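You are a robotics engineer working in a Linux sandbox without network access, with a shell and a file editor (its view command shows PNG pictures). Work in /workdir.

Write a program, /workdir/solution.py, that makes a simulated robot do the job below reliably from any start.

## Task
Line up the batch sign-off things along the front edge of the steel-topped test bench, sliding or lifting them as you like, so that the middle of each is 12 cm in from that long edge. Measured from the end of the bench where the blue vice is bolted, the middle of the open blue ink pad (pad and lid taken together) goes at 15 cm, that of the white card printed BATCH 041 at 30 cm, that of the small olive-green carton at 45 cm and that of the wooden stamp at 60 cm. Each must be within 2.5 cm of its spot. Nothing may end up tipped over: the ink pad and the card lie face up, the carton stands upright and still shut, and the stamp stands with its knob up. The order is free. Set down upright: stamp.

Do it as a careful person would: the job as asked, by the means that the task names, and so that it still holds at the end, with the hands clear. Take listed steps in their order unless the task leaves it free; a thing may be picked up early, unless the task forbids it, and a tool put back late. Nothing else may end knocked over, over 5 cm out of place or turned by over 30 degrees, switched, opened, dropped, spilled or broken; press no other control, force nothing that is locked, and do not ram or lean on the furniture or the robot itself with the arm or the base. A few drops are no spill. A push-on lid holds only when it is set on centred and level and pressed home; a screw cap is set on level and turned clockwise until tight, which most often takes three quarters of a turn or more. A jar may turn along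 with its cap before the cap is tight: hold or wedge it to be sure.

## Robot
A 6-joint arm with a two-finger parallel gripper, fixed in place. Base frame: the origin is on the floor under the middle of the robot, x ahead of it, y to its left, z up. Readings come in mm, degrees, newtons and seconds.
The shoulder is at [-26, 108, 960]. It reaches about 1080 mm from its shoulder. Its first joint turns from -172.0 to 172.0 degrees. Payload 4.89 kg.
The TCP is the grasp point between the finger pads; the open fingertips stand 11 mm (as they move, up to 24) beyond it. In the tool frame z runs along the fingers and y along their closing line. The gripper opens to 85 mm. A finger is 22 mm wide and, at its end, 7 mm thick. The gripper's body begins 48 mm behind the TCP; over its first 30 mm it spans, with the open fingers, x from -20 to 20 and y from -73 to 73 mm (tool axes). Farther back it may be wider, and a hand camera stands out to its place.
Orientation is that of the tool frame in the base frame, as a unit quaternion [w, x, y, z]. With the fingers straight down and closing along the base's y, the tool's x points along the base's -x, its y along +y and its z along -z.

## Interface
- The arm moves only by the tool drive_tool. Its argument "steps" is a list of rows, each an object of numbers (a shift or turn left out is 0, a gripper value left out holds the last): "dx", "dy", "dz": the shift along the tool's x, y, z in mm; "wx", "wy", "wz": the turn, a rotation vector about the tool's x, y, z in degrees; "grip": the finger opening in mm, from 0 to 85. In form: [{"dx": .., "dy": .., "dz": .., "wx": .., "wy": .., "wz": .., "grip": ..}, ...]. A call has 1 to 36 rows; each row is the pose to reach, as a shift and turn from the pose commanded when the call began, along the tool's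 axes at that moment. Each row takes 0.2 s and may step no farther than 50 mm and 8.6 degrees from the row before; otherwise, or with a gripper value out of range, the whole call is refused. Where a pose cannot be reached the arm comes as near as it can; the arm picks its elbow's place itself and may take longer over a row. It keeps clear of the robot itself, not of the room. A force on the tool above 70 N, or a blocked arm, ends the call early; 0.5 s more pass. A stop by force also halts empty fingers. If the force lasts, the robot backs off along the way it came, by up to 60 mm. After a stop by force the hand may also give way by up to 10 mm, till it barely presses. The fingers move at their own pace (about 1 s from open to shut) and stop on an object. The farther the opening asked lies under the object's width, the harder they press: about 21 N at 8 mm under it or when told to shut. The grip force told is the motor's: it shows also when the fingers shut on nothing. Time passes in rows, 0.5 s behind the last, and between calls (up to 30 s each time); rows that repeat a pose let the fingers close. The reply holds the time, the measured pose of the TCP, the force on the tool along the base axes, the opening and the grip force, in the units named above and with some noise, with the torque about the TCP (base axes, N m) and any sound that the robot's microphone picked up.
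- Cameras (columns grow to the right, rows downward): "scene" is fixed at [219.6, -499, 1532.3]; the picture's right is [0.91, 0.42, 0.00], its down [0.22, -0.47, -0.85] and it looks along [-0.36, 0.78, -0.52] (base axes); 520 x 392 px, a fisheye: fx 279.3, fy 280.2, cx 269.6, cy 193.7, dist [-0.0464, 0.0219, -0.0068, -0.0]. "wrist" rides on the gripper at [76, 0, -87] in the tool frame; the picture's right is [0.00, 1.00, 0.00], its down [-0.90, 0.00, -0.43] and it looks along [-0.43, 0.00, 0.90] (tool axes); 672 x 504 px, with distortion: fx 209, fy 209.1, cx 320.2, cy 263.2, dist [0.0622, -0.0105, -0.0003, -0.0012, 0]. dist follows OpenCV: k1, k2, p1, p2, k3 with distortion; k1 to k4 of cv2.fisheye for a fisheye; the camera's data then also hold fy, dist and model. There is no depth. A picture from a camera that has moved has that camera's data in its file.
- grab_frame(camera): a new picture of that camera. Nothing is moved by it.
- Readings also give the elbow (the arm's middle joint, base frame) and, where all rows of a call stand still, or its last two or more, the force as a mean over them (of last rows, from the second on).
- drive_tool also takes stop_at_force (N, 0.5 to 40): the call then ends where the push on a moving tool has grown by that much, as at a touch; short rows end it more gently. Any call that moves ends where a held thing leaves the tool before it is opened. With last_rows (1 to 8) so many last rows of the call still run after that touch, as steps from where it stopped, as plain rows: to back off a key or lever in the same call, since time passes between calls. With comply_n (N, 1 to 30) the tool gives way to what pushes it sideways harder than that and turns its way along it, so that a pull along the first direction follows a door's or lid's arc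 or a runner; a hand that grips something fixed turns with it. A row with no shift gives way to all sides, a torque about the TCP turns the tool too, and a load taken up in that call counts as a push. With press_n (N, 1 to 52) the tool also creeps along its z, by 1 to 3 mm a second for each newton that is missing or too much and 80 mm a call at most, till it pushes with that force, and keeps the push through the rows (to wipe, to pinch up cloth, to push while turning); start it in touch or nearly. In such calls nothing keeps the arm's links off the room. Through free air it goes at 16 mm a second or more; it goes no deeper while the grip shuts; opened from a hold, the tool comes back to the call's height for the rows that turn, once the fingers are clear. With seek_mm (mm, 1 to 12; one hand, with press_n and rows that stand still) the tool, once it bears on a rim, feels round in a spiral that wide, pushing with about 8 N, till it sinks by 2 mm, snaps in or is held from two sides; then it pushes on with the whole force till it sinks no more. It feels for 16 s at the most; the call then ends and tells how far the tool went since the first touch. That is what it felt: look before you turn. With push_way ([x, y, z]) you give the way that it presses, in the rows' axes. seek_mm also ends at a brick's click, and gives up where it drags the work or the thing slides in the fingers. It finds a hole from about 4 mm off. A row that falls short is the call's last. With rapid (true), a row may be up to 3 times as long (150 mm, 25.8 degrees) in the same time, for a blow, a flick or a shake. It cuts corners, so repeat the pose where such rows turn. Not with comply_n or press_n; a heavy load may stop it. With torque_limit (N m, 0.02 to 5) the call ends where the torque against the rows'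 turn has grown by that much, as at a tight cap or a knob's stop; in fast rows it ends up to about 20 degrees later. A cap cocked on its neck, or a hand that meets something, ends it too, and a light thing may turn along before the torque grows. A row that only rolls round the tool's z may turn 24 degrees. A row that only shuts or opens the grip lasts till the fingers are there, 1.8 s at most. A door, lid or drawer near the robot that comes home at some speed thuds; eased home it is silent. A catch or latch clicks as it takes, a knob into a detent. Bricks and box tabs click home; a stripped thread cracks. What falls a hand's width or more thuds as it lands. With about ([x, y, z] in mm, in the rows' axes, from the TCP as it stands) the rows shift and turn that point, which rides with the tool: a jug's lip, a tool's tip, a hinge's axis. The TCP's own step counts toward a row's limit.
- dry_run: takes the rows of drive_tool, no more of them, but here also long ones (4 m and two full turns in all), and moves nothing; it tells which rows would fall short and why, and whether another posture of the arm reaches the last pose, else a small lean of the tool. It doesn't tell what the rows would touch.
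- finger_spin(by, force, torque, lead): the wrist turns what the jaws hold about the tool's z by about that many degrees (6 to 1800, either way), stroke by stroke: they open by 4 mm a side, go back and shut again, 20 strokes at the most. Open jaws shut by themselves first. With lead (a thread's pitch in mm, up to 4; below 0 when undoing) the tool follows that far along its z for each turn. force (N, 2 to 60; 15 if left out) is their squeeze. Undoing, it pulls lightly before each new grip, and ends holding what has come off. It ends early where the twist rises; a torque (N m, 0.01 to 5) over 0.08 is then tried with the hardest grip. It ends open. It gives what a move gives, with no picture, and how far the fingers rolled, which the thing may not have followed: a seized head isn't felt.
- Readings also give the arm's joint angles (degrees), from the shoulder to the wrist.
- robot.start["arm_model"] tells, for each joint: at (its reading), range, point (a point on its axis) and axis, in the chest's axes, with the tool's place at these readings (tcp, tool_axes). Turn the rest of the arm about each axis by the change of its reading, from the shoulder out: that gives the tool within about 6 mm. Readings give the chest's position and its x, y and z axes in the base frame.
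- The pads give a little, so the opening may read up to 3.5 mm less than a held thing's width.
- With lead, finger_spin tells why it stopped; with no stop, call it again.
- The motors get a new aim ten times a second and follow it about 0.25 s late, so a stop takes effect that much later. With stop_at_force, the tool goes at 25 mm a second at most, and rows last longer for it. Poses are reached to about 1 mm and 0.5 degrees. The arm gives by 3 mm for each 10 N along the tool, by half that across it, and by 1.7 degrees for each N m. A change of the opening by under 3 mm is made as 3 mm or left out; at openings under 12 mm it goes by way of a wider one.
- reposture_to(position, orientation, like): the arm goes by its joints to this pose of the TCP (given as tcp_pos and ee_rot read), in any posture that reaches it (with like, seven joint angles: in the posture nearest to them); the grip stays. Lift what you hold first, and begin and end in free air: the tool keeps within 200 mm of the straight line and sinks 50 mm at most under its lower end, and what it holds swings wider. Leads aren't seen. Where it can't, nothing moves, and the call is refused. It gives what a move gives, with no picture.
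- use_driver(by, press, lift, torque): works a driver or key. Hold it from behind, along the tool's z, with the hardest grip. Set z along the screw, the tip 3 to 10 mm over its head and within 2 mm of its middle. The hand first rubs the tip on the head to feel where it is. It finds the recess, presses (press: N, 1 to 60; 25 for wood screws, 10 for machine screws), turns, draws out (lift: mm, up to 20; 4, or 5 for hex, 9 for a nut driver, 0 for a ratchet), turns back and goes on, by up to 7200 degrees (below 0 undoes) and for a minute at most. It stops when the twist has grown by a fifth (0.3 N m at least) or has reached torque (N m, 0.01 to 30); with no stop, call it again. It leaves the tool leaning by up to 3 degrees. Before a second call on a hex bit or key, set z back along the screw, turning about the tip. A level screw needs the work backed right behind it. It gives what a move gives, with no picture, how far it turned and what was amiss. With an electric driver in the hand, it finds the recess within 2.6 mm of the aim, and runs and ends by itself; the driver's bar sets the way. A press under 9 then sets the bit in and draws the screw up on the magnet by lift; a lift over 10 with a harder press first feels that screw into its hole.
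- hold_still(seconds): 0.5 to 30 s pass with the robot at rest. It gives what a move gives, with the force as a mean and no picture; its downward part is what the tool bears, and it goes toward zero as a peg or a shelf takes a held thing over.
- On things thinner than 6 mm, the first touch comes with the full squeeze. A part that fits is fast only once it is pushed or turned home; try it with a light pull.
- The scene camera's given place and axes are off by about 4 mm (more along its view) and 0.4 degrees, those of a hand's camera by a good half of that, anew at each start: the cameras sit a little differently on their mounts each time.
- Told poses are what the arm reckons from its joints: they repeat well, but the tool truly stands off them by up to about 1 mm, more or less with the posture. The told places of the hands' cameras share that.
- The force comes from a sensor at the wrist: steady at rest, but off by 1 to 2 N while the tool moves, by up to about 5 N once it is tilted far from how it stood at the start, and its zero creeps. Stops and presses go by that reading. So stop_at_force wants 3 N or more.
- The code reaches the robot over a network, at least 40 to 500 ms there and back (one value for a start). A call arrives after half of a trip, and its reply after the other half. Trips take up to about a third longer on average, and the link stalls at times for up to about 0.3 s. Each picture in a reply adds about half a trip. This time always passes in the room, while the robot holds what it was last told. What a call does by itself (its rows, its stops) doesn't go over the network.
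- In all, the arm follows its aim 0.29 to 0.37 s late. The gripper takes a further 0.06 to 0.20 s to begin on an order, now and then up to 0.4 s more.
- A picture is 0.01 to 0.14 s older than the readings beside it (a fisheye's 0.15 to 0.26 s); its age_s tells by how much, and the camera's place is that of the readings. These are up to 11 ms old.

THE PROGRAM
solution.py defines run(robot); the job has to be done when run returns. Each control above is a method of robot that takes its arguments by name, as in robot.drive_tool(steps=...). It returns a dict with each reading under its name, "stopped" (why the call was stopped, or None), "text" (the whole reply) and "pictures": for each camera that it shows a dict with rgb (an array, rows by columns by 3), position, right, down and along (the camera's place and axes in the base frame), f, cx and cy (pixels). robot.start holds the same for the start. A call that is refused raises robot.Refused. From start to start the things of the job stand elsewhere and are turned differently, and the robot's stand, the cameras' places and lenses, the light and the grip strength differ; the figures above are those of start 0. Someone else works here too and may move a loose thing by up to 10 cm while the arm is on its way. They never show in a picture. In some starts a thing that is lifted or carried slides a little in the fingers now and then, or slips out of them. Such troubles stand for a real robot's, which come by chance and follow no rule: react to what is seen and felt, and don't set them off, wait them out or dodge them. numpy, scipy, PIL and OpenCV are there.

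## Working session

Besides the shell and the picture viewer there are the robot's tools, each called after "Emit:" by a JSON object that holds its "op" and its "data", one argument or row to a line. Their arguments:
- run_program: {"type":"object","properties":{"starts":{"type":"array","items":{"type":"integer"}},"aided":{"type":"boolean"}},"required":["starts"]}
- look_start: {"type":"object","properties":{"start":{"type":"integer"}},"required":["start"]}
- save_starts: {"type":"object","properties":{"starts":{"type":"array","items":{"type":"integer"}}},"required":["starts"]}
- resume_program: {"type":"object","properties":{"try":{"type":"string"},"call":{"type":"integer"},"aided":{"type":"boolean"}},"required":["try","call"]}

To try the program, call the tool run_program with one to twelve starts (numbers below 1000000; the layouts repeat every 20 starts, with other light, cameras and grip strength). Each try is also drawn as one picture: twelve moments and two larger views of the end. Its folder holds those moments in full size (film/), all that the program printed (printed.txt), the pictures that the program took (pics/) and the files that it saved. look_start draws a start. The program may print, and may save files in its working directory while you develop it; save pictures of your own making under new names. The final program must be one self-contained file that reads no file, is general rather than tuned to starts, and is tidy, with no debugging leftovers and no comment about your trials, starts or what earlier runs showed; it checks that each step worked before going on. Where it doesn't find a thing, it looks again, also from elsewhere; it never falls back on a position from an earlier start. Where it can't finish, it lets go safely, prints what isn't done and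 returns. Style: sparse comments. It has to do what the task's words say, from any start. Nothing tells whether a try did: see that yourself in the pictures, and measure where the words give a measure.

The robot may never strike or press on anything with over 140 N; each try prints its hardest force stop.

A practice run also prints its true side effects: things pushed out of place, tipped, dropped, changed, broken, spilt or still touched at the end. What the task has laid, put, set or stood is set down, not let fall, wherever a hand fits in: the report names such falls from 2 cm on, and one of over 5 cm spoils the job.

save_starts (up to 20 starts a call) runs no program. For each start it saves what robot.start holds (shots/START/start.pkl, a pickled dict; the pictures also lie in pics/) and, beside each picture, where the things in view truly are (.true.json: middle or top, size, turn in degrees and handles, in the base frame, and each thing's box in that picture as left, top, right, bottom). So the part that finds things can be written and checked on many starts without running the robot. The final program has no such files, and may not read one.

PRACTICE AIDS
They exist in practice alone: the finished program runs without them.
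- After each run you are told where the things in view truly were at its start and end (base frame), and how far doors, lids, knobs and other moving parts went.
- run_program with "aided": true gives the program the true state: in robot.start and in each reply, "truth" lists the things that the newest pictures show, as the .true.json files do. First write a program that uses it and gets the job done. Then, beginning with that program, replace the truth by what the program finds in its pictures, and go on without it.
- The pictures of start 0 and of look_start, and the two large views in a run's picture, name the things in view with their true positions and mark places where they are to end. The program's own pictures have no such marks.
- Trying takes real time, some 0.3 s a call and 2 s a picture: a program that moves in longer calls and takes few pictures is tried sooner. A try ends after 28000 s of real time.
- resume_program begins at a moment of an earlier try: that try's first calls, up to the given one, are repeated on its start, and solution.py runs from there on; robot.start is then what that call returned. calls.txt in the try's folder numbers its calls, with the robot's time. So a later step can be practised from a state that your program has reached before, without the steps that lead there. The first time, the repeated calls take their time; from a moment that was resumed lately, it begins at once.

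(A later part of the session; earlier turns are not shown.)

View /workdir/view/w0.png

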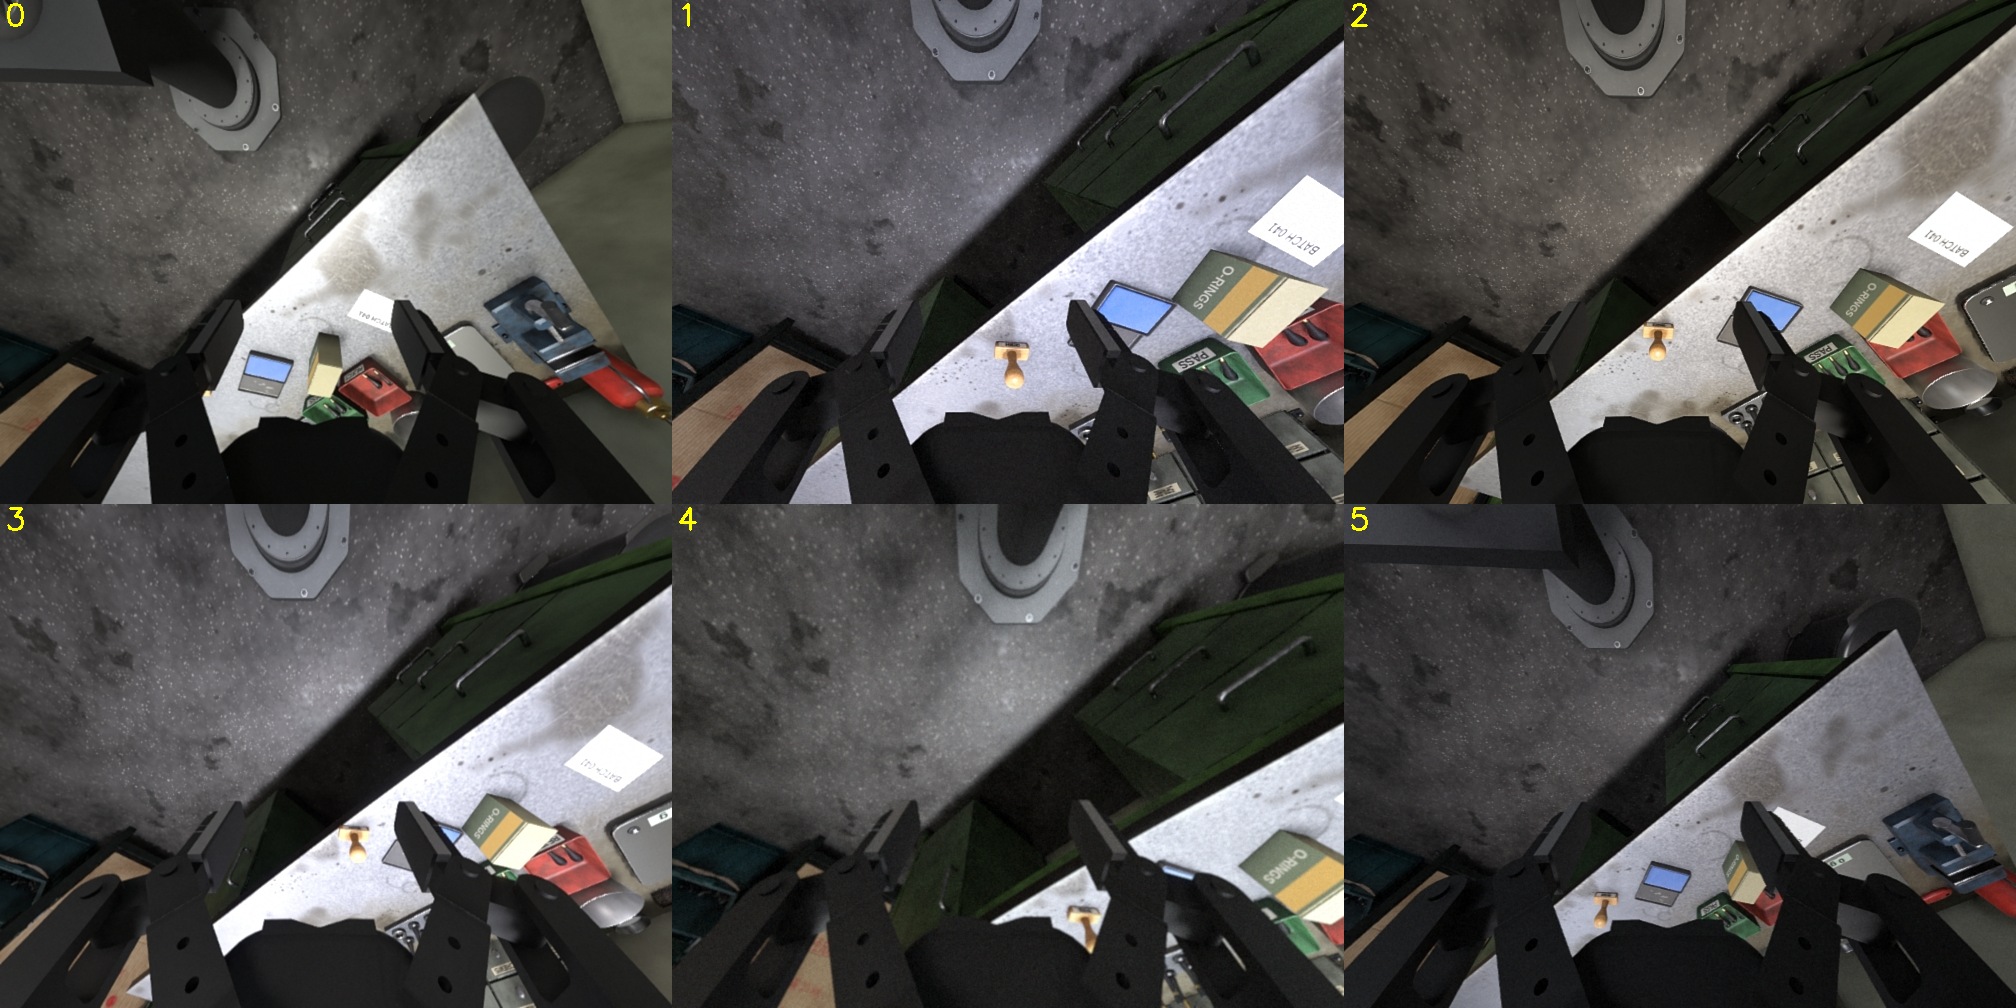

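View /workdir/view/w1.png

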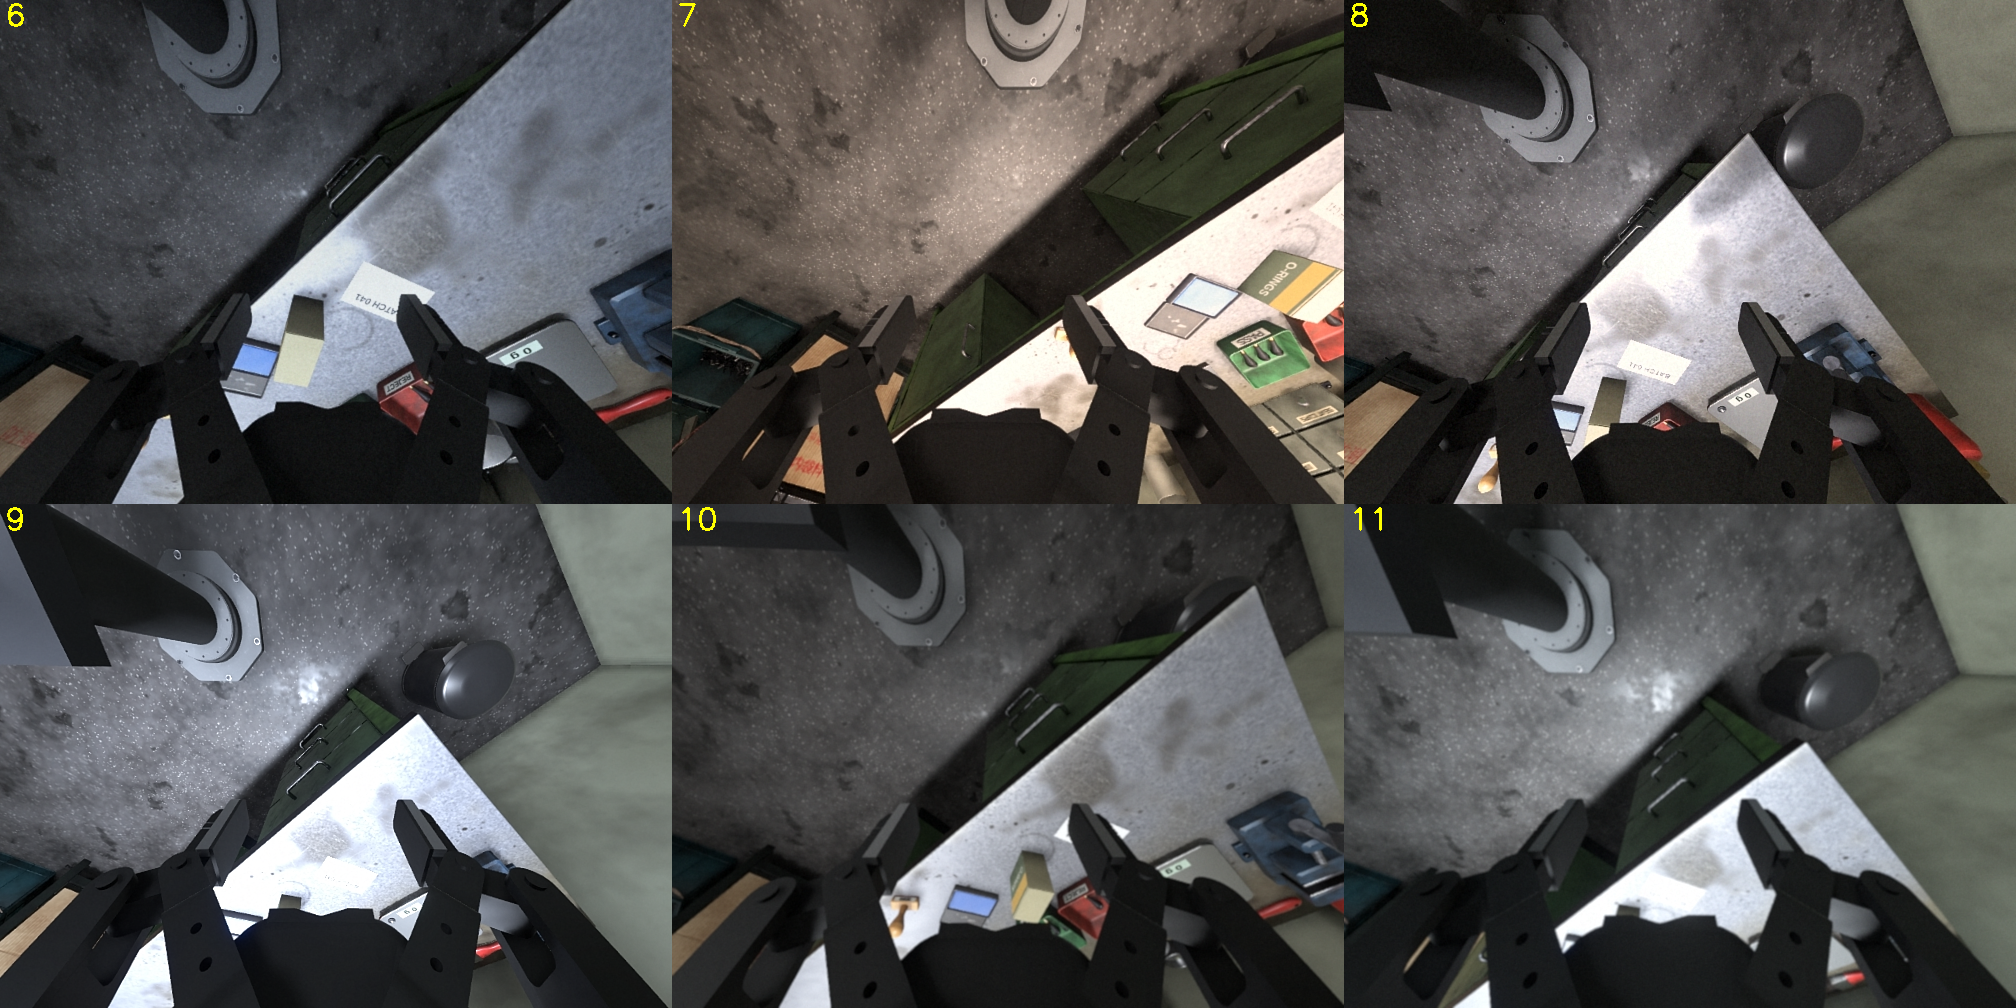

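View /workdir/view/w2.png

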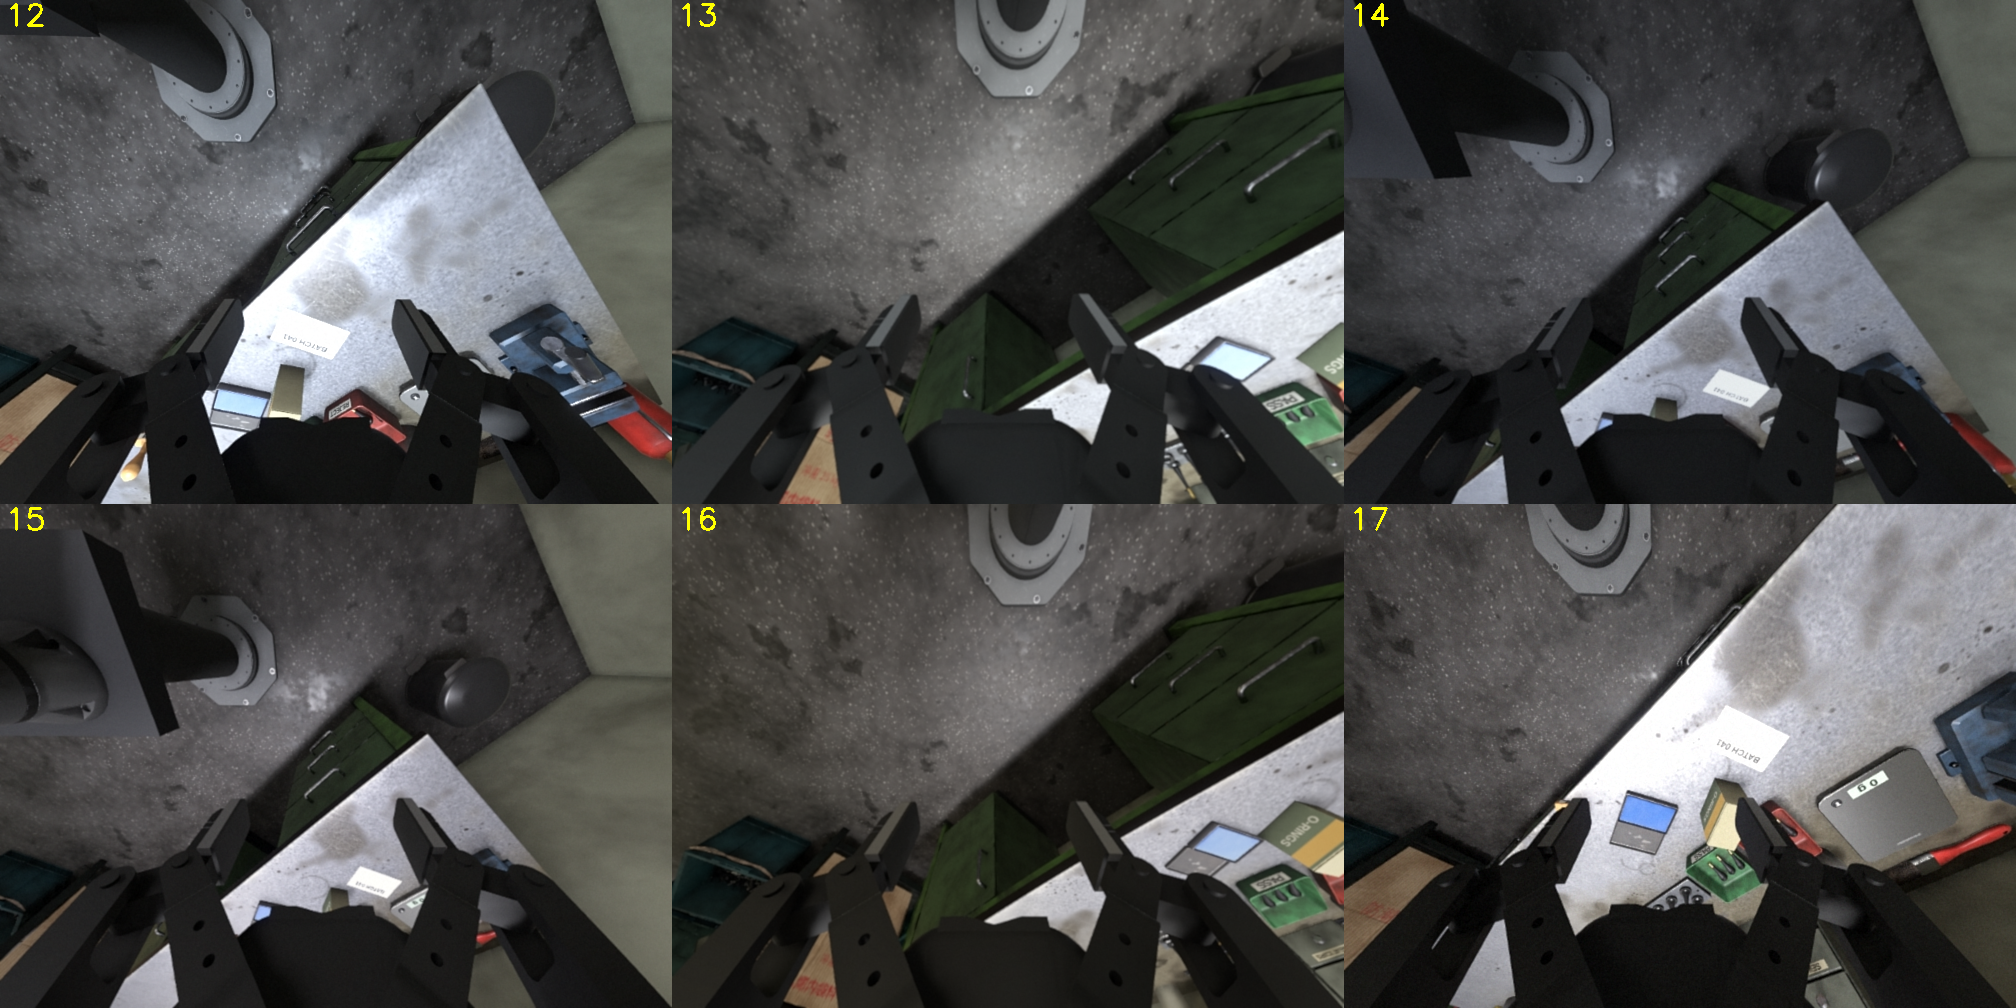

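View /workdir/view/s.png

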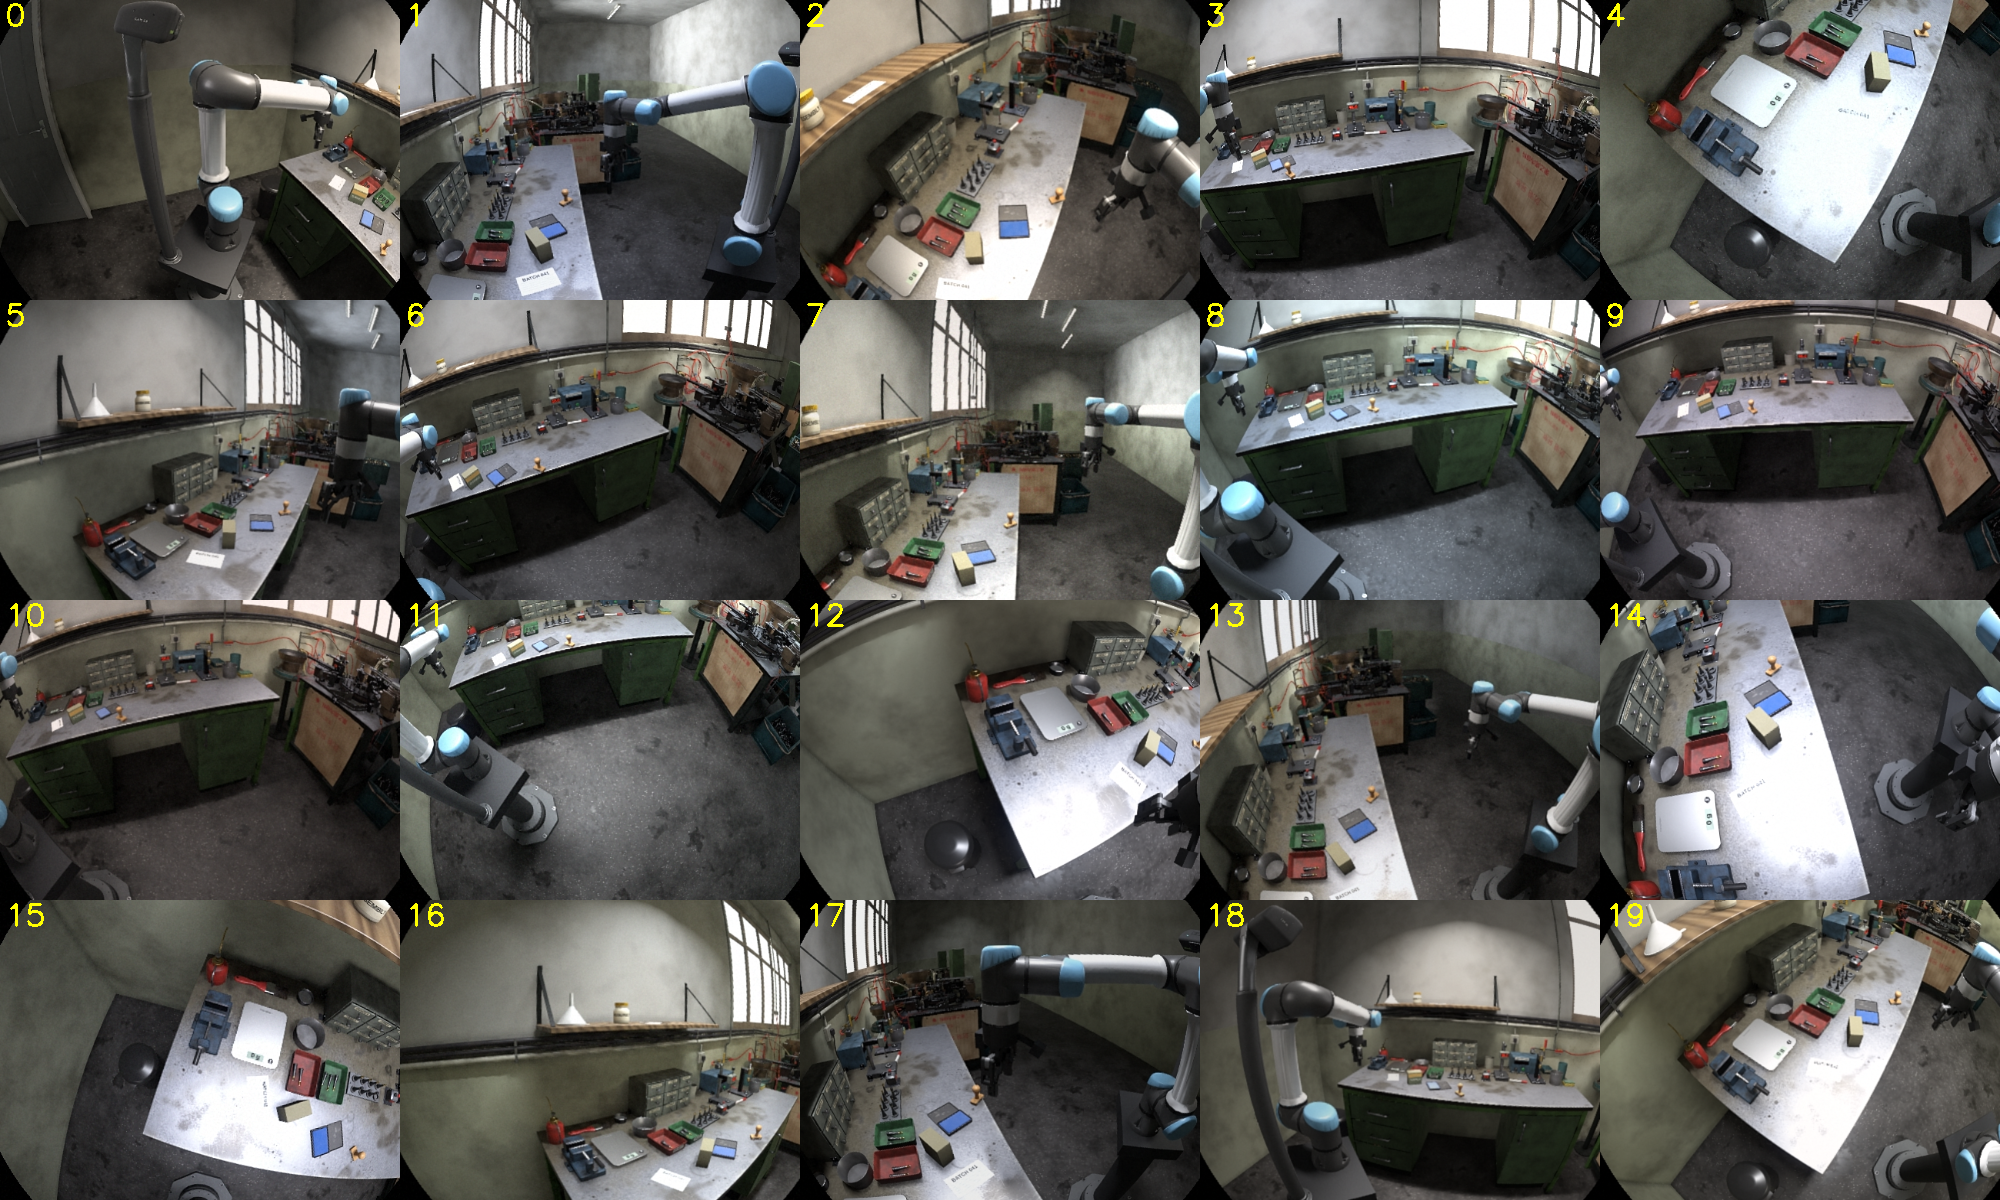

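```bash
cd /workdir; python3 -c "
import pickle, json, numpy as np
U=np.array([1,-1])/2**.5; V=np.array([1,1])/2**.5
for i in range(20):
    th={}
    for c in ['scene','wrist']:
        for t in json.load(open(f'shots/{i}/pics/000_{c}.true.json'))['things']:
            th.setdefault(t['name'],t)
    if 'front of the test bench' not in th: continue
    c=np.array(th['front of the test bench']['top'][:2])+np.array([191-884,615-106])
    s=''
    for n,t in sorted(th.items()):
        if 'centre' in t and 'flap' not in n:
            p=np.array(t['centre'][:2])-c
            s+=' %s(%d,%d)'%(n[:10],p@U,p@V)
    print(i,c,s)
"
cat > solution.py <<'EOF'
import pickle
import numpy as np
from scipy.spatial.transform import Rotation as Rot

def rot(q): return Rot.from_quat([q[1], q[2], q[3], q[0]]).as_matrix()
def down(yaw, tilt=0):
    return Rot.from_euler('z', yaw, degrees=True).as_matrix() @ Rot.from_euler('y', -tilt, degrees=True).as_matrix() @ np.diag([-1., 1, -1])

def run(robot):
    st = {'r': robot.start}
    log = []
    def move(p, R, grip=None):
        r = st['r']
        p0, R0 = np.array(r['tcp_pos']), rot(r['ee_rot'])
        d = R0.T @ (np.array(p) - p0)
        w = Rot.from_matrix(R0.T @ R).as_rotvec(degrees=True)
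        n = int(max(1, np.ceil(np.linalg.norm(d) / 40), np.ceil(np.linalg.norm(w) / 8)))
        rows = [dict(zip(['dx', 'dy', 'dz', 'wx', 'wy', 'wz'], map(float, np.r_[d, w] * (k + 1) / n))) for k in range(n)]
        if grip is not None:
            for x in rows: x['grip'] = grip
        r = st['r'] = robot.drive_tool(steps=rows)
        print('move', np.round(p), r['tcp_pos'], r['stopped'], list(r['pictures']), r['t'], r['joint angles'])
    def shot(tag):
        r = robot.grab_frame(camera='wrist')
        log.append((tag, r))
        return r
    T = {t['name']: t for t in robot.start['truth']}
    print(robot.start['truth'])
    f = np.array(T['front of the test bench']['top'][:2])
    c = f + [191 - 884, 615 - 106]
    U = np.array([1, -1]) / 2 ** .5; V = np.array([1, 1]) / 2 ** .5
    P = lambda u, v, z: np.r_[c + u * U + v * V, 820 + z]
    for u in (150, 450, 700):
        move(P(u, 180, 230), down(45))
        r = shot('survey')
    print(r['text']); print(r.keys()); print(st['r']['text'])
    for n in ['rubber stamp', 'ink pad', 'small carton', 'batch card']:
        p = np.array(T[n]['centre'])
        move(np.r_[p[:2] + 40 * V, 820 + 130], down(45)); shot(n)
    p = np.array(T['ink pad']['centre'])
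    move(np.r_[p[:2], 820 + 130], down(70)); 
    move(np.r_[p[:2] + 20 * V, 820 + 50], down(70)); shot('pad close')
    move(np.r_[p[:2] - 120 * V, 820 + 50], down(70, 30)); shot('pad side')
    move(np.r_[p[:2] - 120 * V, 820 + 30], down(70, 30), 0); shot('pad side')
    move(np.r_[p[:2] - 120 * V, 820 + 150], down(45), 0); shot('shut')
    pickle.dump(log, open('log.pkl', 'wb'))
EOF
```

```text
0 [191. 615.]  batch card(319,206) ink pad(649,149) rubber sta(797,56) small cart(481,191) vice crank(109,304)
1 [191. 615.]  batch card(383,178) ink pad(649,149) rubber sta(818,67) small cart(509,170)
2 [191. 686.]  batch card(321,216) ink pad(649,149) rubber sta(803,23) small cart(478,218)
3 [262. 686.]  batch card(309,204) ink pad(649,149) rubber sta(724,19) small cart(509,169)
4 [191. 615.]  batch card(356,159) ink pad(690,144) rubber sta(835,94) small cart(509,170)
5 [262. 615.]  batch card(308,224) ink pad(649,149) rubber sta(786,73) small cart(443,210)
6 [226. 651.]  batch card(375,135) ink pad(663,70) reject tra(470,354) rejected v(465,345) rubber sta(869,19) small cart(505,72) vice crank(110,305)
7 [226. 651.]  batch card(366,130) ink pad(650,149) rubber sta(871,31) small cart(510,169)
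8 [191. 615.]  batch card(359,185) ink pad(649,149) rubber sta(803,125) small cart(487,181) vice crank(109,304)
9 [226. 650.]  batch card(330,188) ink pad(669,130) rubber sta(806,108) small cart(509,170) vice crank(110,305)
10 [226. 651.]  batch card(352,188) ink pad(705,173) rubber sta(784,47) small cart(510,169)
12 [226. 580.]  batch card(388,115) bench scal(340,364) ink pad(649,150) rubber sta(864,66) small cart(509,170) vice crank(110,305)
13 [262. 686.]  batch card(337,211) ink pad(649,149) rubber sta(784,63) small cart(480,220)
14 [191. 686.]  batch card(335,228) ink pad(649,149) rubber sta(784,109) small cart(510,169)
15 [156. 650.]  batch card(333,246) ink pad(649,149) rubber sta(808,108) small cart(457,221)
16 [262. 686.]  batch card(333,177) ink pad(649,149) rubber sta(838,70) small cart(509,169)
17 [226. 580.]  batch card(385,152) bench scal(340,364) ink pad(650,149) pass tray(600,355) passed val(565,359) reject tra(470,355) rejected v(465,345) rubber sta(712,21) small cart(494,216)
18 [226. 721.]  batch card(318,240) ink pad(655,170) rubber sta(799,74) small cart(489,182)
19 [191. 615.]  batch card(323,189) ink pad(674,179) rubber sta(823,85) small cart(509,170)
```

Emit:
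{"op": "run_program", "data": {
  "starts": [1],
  "aided": true
}}

```text
start 1: the program ran to its end; ended at 25 s after 23 calls; force stops 0; side effects: none; picture: runs/002_start1/film.png
truly, at the start (base frame, mm): ink pad middle [756.0, 262.0, 828.0], turned -110.0 degrees; front of the test bench top [884.0, 106.0, 820.0], turned -135.0 degrees; batch card middle [588.0, 470.0, 821.0], turned -115.0 degrees; small carton middle [672.0, 375.0, 861.0], turned -105.0 degrees; rubber stamp middle [817.0, 84.0, 859.0], turned -95.0 degrees; small carton flap middle [672.0, 375.0, 904.0], turned to -0.0 degrees (shut 0.0, open 100.0)
truly, at the end (base frame, mm): ink pad middle [756.0, 262.0, 828.0], turned -110.0 degrees; front of the test bench top [884.0, 106.0, 820.0], turned -135.0 degrees; batch card middle [588.0, 470.0, 821.0], turned -115.0 degrees; small carton middle [672.0, 375.0, 861.0], turned -105.0 degrees; rubber stamp middle [817.0, 84.0, 859.0], turned -95.0 degrees; small carton flap middle [672.0, 375.0, 904.0], turned to -0.0 degrees (shut 0.0, open 100.0); capped sample valve middle [952.0, 361.0, 862.0], turned -135.0 degrees; pass tray middle [866.0, 442.0, 840.0], turned -135.0 degrees; capped sample valve middle [986.0, 327.0, 862.0], turned -135.0 degrees; passed valve middle [863.0, 448.0, 831.0], turned -47.0 degrees; passed valve middle [885.0, 432.0, 831.0], turned -46.0 degrees; dust cap middle [1020.0, 293.0, 889.0], turned -135.0 degrees; capped sample valve middle [1020.0, 293.0, 862.0], turned -135.0 degrees; reject tray middle [774.0, 534.0, 840.0], turned -135.0 degrees; sample valve middle [983.0, 392.0, 862.0], turned -135.0 degrees; rejected valve middle [764.0, 530.0, 831.0], turned -37.0 degrees
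truly, parts that move: small carton flap turns from 0 (shut) to 100 (open) degrees: -0 at the start, -0 to -0 on the way, -0 at the end; vice crank turns from 0 (shut) to 2520 (open) degrees: 0 at the start, 0 to 0 on the way, 0 at the end; vice jaw slides from 0 (shut) to 28 (open) mm: 0 at the start, 0 to 0 on the way, 0 at the end; bench scale tare button slides from 0 (shut) to 2 (open) mm: -0 at the start, -0 to -0 on the way, -0 at the end; tally button slides from 0 (shut) to 4 (open) mm: -0 at the start, -0 to -0 on the way, -0 at the end
0, 'tilt': 0, 'foot_top_z': [820.0, 836.0]}, {'name': 'front of the test bench', 'top': [884.0, 106.0, 820.0], 'size': [220.0, 1600.0], 'yaw': -135.0}, {'name': 'batch card', 'centre': [588.0, 470.0, 821.0], 'size': [127.0, 76.0, 2.0], 'yaw': -115.0, 'tilt': 0, 'foot_top_z': [820.0, 822.0]}, {'name': 'small carton', 'centre': [672.0, 375.0, 861.0], 'size': [50.0, 90.0, 83.0], 'yaw': -105.0, 'tilt': 0, 'foot_top_z': [820.0, 903.0]}, {'name': 'rubber stamp', 'centre': [817.0, 84.0, 859.0], 'size': [62.0, 32.0, 78.0], 'yaw': -95.0, 'tilt': 0, 'foot_top_z': [820.0, 898.0], 'handles': [[817.0, 84.0, 881.0]]}, {'name': 'small carton flap', 'centre': [672.0, 375.0, 904.0], 'moves': 'turns', 'axis': [-0.97, 0.26, 0.0], 'pivot': [678.0, 399.0, 904.0], 'now': -0.0, 'shut_open': [0.0, 100.0]}]
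move [ 424.  636. 1050.] [423.6, 636.7, 1050.3] None [] 3.9 [49.8, 33.0, 0.0, 60.5, 93.1, 90.2, 4.6]
move [ 636.  424. 1050.] [636.3, 422.5, 1048.3] None [] 6.5 [25.3, 29.8, 0.0, 65.9, 95.7, 89.6, -19.5]
move [ 813.  247. 1050.] [813.7, 246.7, 1049.6] None [] 8.9 [8.3, 43.0, 0.0, 43.9, 87.0, 89.7, -36.5]
taken
dict_keys(['stopped', 'text', 'taken', 'truth', 'pictures'])
t: 8.9
tcp_pos: [813.7, 246.7, 1049.6]
ee_rot: [0.001, -0.381, 0.925, 0.002]
wrist_force: [-0.1, -0.1, -0.1]
torque: [0.01, -0.03, 0.03]
grip_width: 85.1
gripper_force: 0.1
joint angles: [8.3, 43.0, 0.0, 43.9, 87.0, 89.7, -36.5]
elbow: [346.0, 49.0, 1271.0]
joints allow a turn about the tool's z of: [210.0, -130.0]
chest position: [0.1, -0.1, 960.2]
chest axes: [[1.0, -0.0001, 0.0], [0.0001, 1.0, 0.0], [0.0, 0.0, 1.0]]
move [845. 112. 950.] [846.5, 113.3, 951.2] None [] 10.8 [-1.5, 44.4, 0.0, 56.0, 100.5, 90.1, -46.9]
move [784. 290. 950.] [784.5, 290.4, 950.2] None [] 12.7 [12.0, 42.3, 0.0, 59.8, 102.0, 90.0, -32.9]
move [700. 403. 950.] [699.6, 403.5, 949.8] None [] 14.4 [22.0, 38.6, 0.0, 66.2, 104.8, 90.0, -22.8]
move [616. 498. 950.] [616.0, 497.3, 950.1] None [] 16.1 [31.4, 37.1, 0.0, 68.7, 105.8, 89.9, -13.9]
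move [756. 262. 950.] [756.0, 262.0, 950.6] None [] 18.5 [10.2, 36.8, 0.0, 69.1, 105.9, 89.9, -59.9]
move [770. 276. 870.] [770.1, 276.3, 869.9] None [] 19.8 [11.1, 43.3, 0.0, 70.4, 113.6, 90.0, -58.9]
move [671. 177. 870.] [671.0, 177.4, 870.3] None [] 21.6 [-7.1, 25.2, 0.0, 110.1, 143.0, 60.8, -75.1]
move [671. 177. 850.] [671.2, 176.8, 849.8] None [] 22.8 [-7.2, 27.4, 0.0, 110.3, 144.5, 60.8, -75.3]
move [671. 177. 970.] [670.5, 177.2, 970.3] None [] 24.7 [4.1, 21.5, 0.0, 90.1, 111.9, 90.1, -40.9]
```

```bash
cd /workdir; ls -R runs | head -60; cat runs/002_start1/calls.txt | head -30; cat > mont.py <<'EOF'
import sys, cv2, numpy as np
out, cols, scale = sys.argv[1], int(sys.argv[2]), float(sys.argv[3])
ims=[]
for f in sys.argv[4:]:
    im=cv2.imread(f); im=cv2.resize(im,None,fx=scale,fy=scale,interpolation=cv2.INTER_AREA if scale<1 else cv2.INTER_CUBIC)
    cv2.putText(im,'/'.join(f.split('/')[-3::2]),(5,16),0,.5,(0,255,255),1); ims.append(im)
h=max(i.shape[0] for i in ims); w=max(i.shape[1] for i in ims)
ims=[cv2.copyMakeBorder(i,0,h-i.shape[0],0,w-i.shape[1],0) for i in ims]
while len(ims)%cols: ims.append(np.zeros_like(ims[0]))
cv2.imwrite(out,np.vstack([np.hstack(ims[i:i+cols]) for i in range(0,len(ims),cols)]))
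EOF
python3 mont.py view/a.png 3 1 $(ls runs/002_start1/pics/*wrist.png | tail -11 | head -6); python3 mont.py view/b.png 3 1 $(ls runs/002_start1/pics/*wrist.png | tail -5)
```

```text
runs:
002_start1

runs/002_start1:
calls.txt
film
film.png
log.pkl
pics
printed.txt
solution.py

runs/002_start1/film:
00_0s.png
01_0s.png
02_7s.png
03_7s.png
04_13s.png
05_13s.png
06_18s.png
07_18s.png
08_25s.png
09_25s.png
10_25s.png
11_25s.png

runs/002_start1/pics:
000_scene.json
000_scene.png
000_wrist.json
000_wrist.png
002_wrist.json
002_wrist.png
005_wrist.json
005_wrist.png
007_wrist.json
007_wrist.png
009_wrist.json
009_wrist.png
012_wrist.json
012_wrist.png
014_wrist.json
014_wrist.png
016_wrist.json
016_wrist.png
020_wrist.json
020_wrist.png
022_wrist.json
022_wrist.png
024_wrist.json
024_wrist.png
027_wrist.json
027_wrist.png
1 3.9 s drive_tool
2 4.1 s grab_frame
3 6.5 s drive_tool
4 6.6 s grab_frame
5 8.9 s drive_tool
6 9.0 s grab_frame
7 10.8 s drive_tool
8 10.9 s grab_frame
9 12.7 s drive_tool
10 12.8 s grab_frame
11 14.4 s drive_tool
12 14.5 s grab_frame
13 16.1 s drive_tool
14 16.2 s grab_frame
15 18.5 s drive_tool
16 19.8 s drive_tool
17 19.9 s grab_frame
18 21.6 s drive_tool
19 21.7 s grab_frame
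20 22.8 s drive_tool
21 22.9 s grab_frame
22 24.7 s drive_tool
23 24.8 s grab_frame
```

View /workdir/view/a.png

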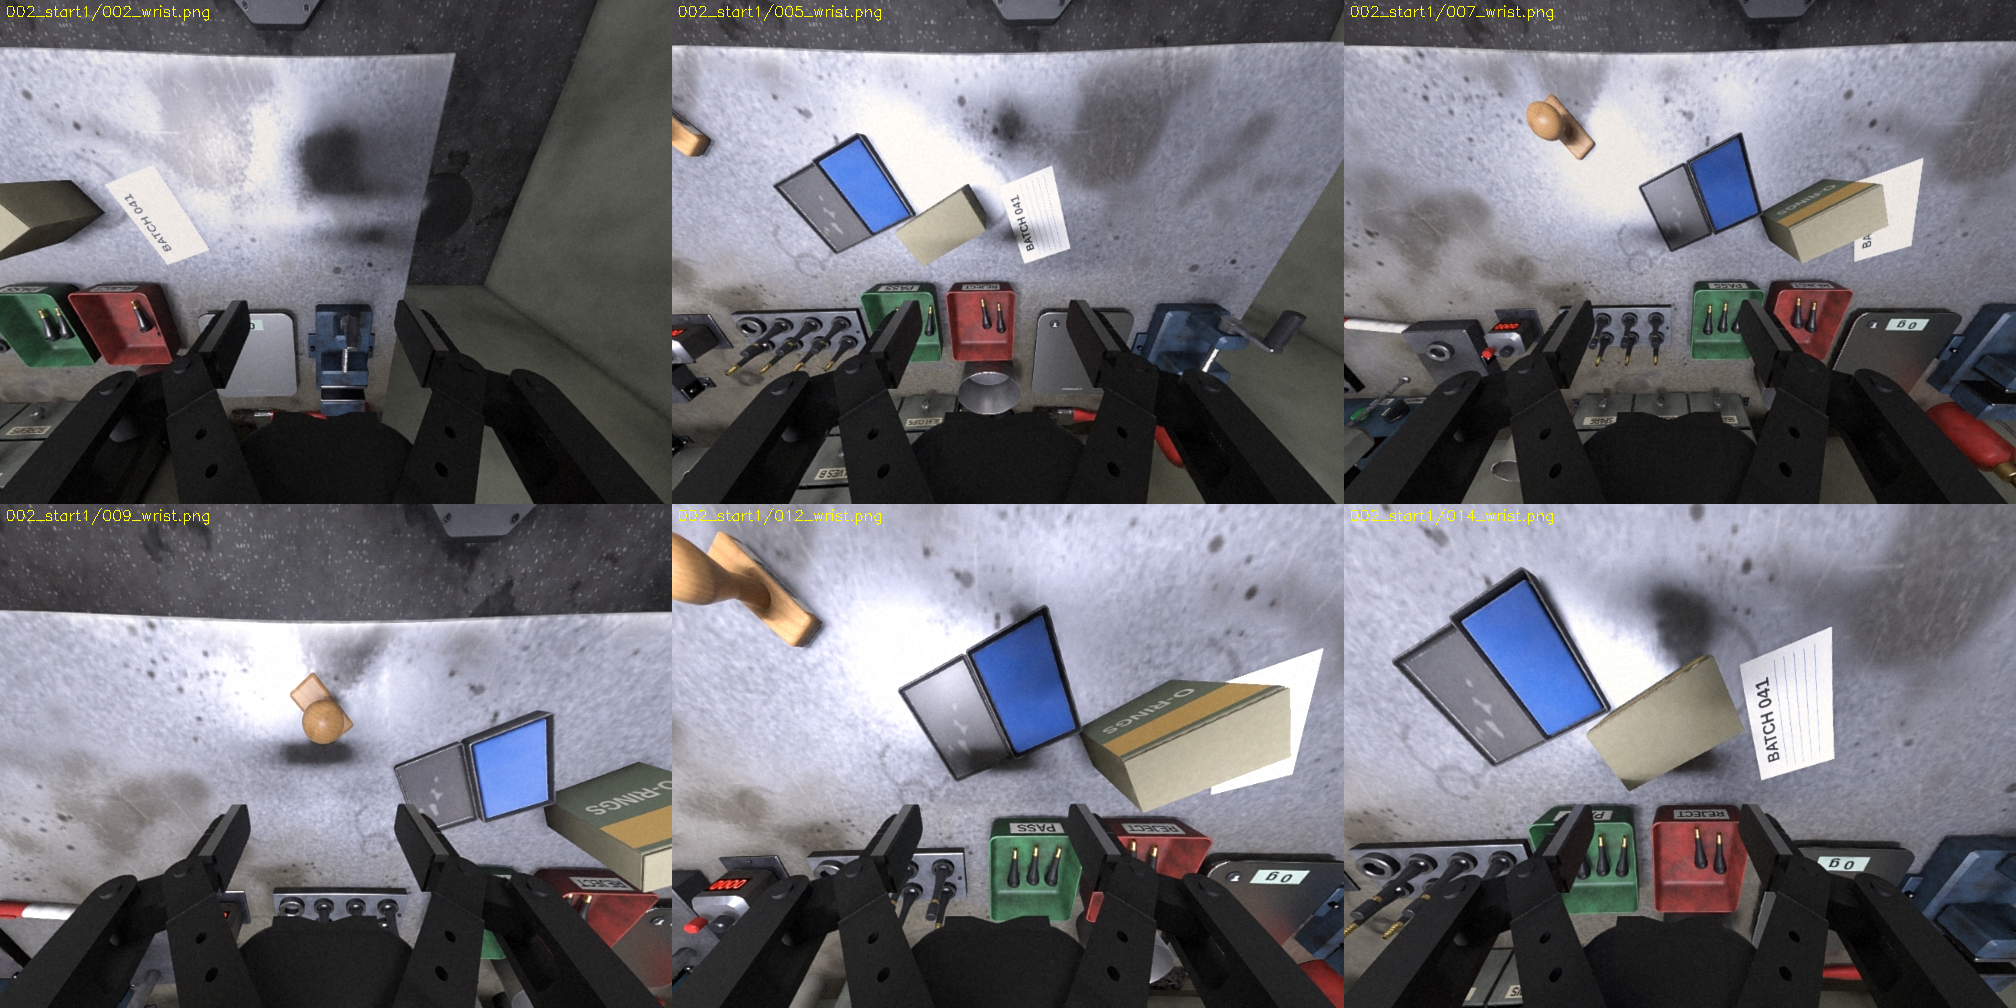

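View /workdir/view/b.png

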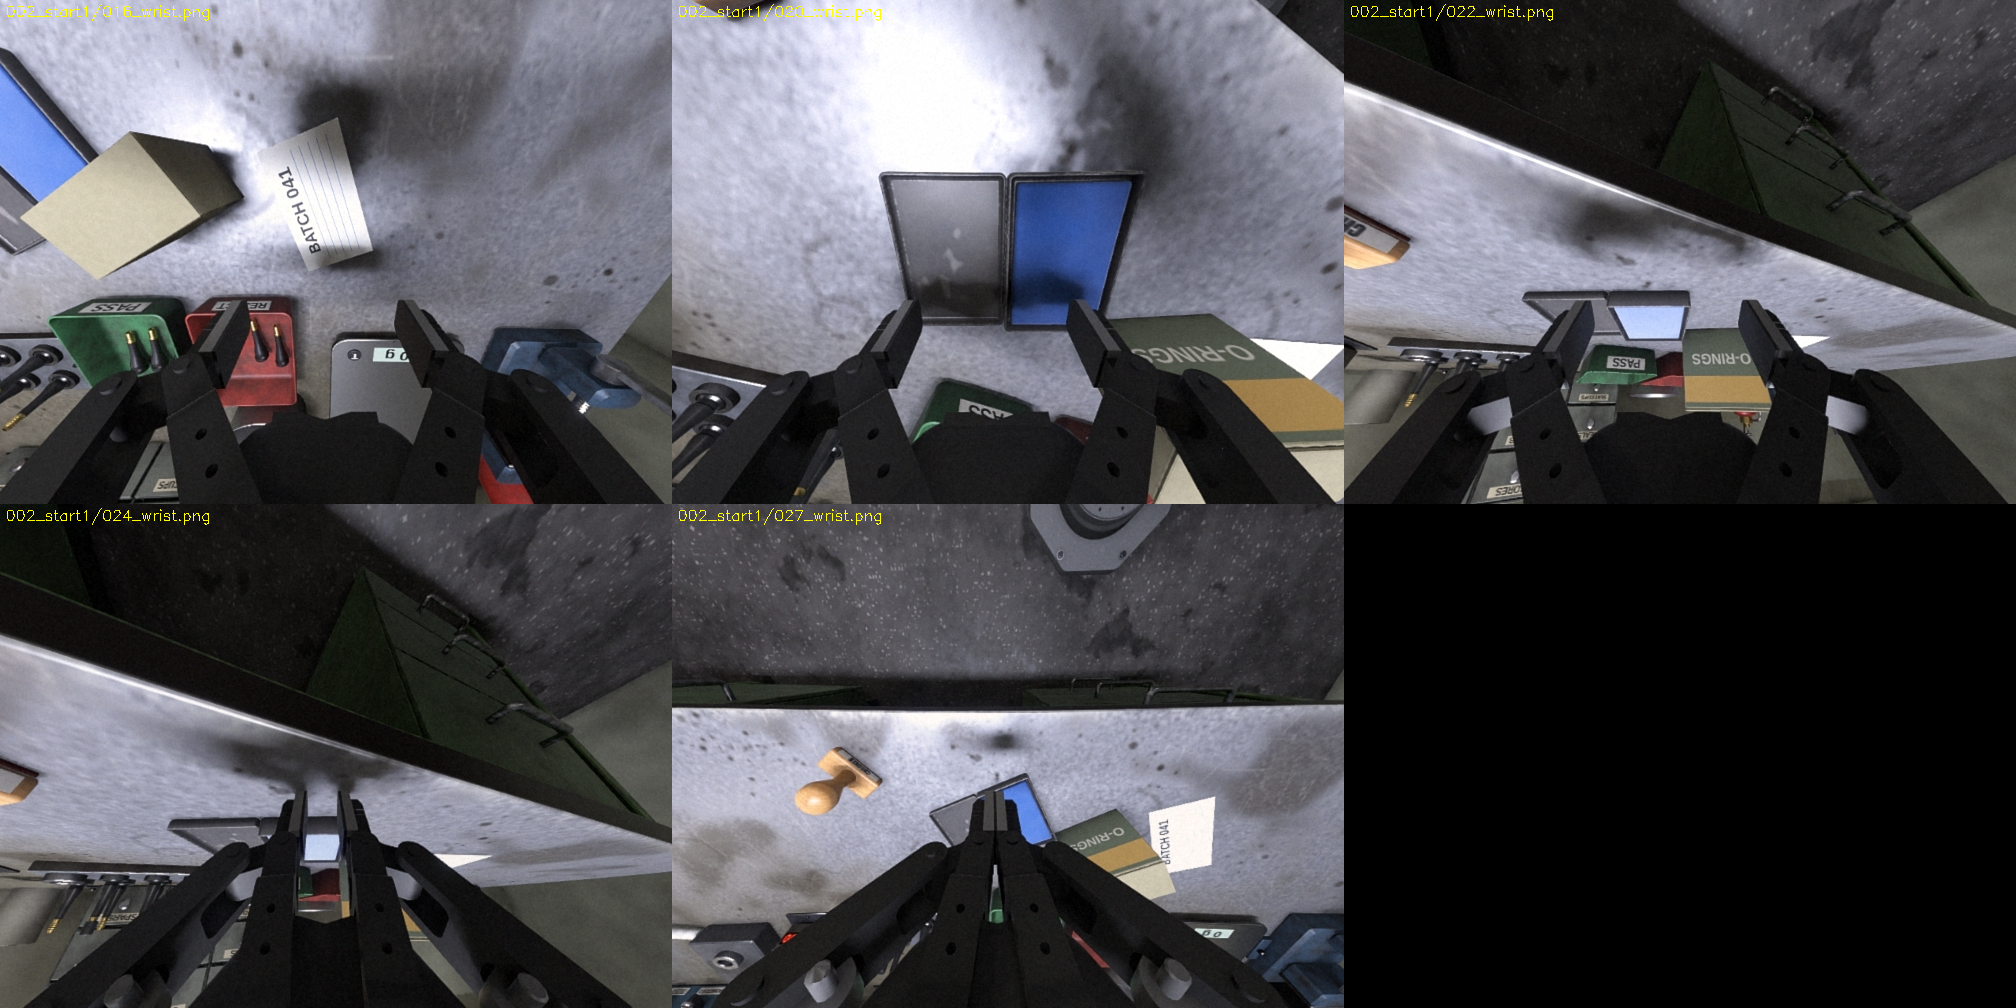

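```bash
cd /workdir; python3 -c "
import cv2, numpy as np
d='runs/002_start1/pics/'
a=cv2.imread(d+'020_wrist.png')[150:350,190:490]; b=cv2.imread(d+'022_wrist.png')[260:360,160:380]; c=cv2.imread(d+'027_wrist.png')[220:330,80:230]; e=cv2.imread(d+'024_wrist.png')[290:370,150:370]
g=lambda x:(255*(x/255.)**.6).astype(np.uint8)
a=cv2.resize(g(a),(1200,800),interpolation=cv2.INTER_CUBIC); b=cv2.resize(g(b),(1200,545),interpolation=cv2.INTER_CUBIC);c=cv2.resize(c,(800,587),interpolation=cv2.INTER_CUBIC); e=cv2.resize(g(e),(800,290),interpolation=cv2.INTER_CUBIC)
o=np.zeros((1345,2000,3),np.uint8); o[:800,:1200]=a; o[800:,:1200]=b; o[:587,1200:]=c; o[600:890,1200:]=e
cv2.imwrite('view/a.png',o)"
```

```text
(no output)
```

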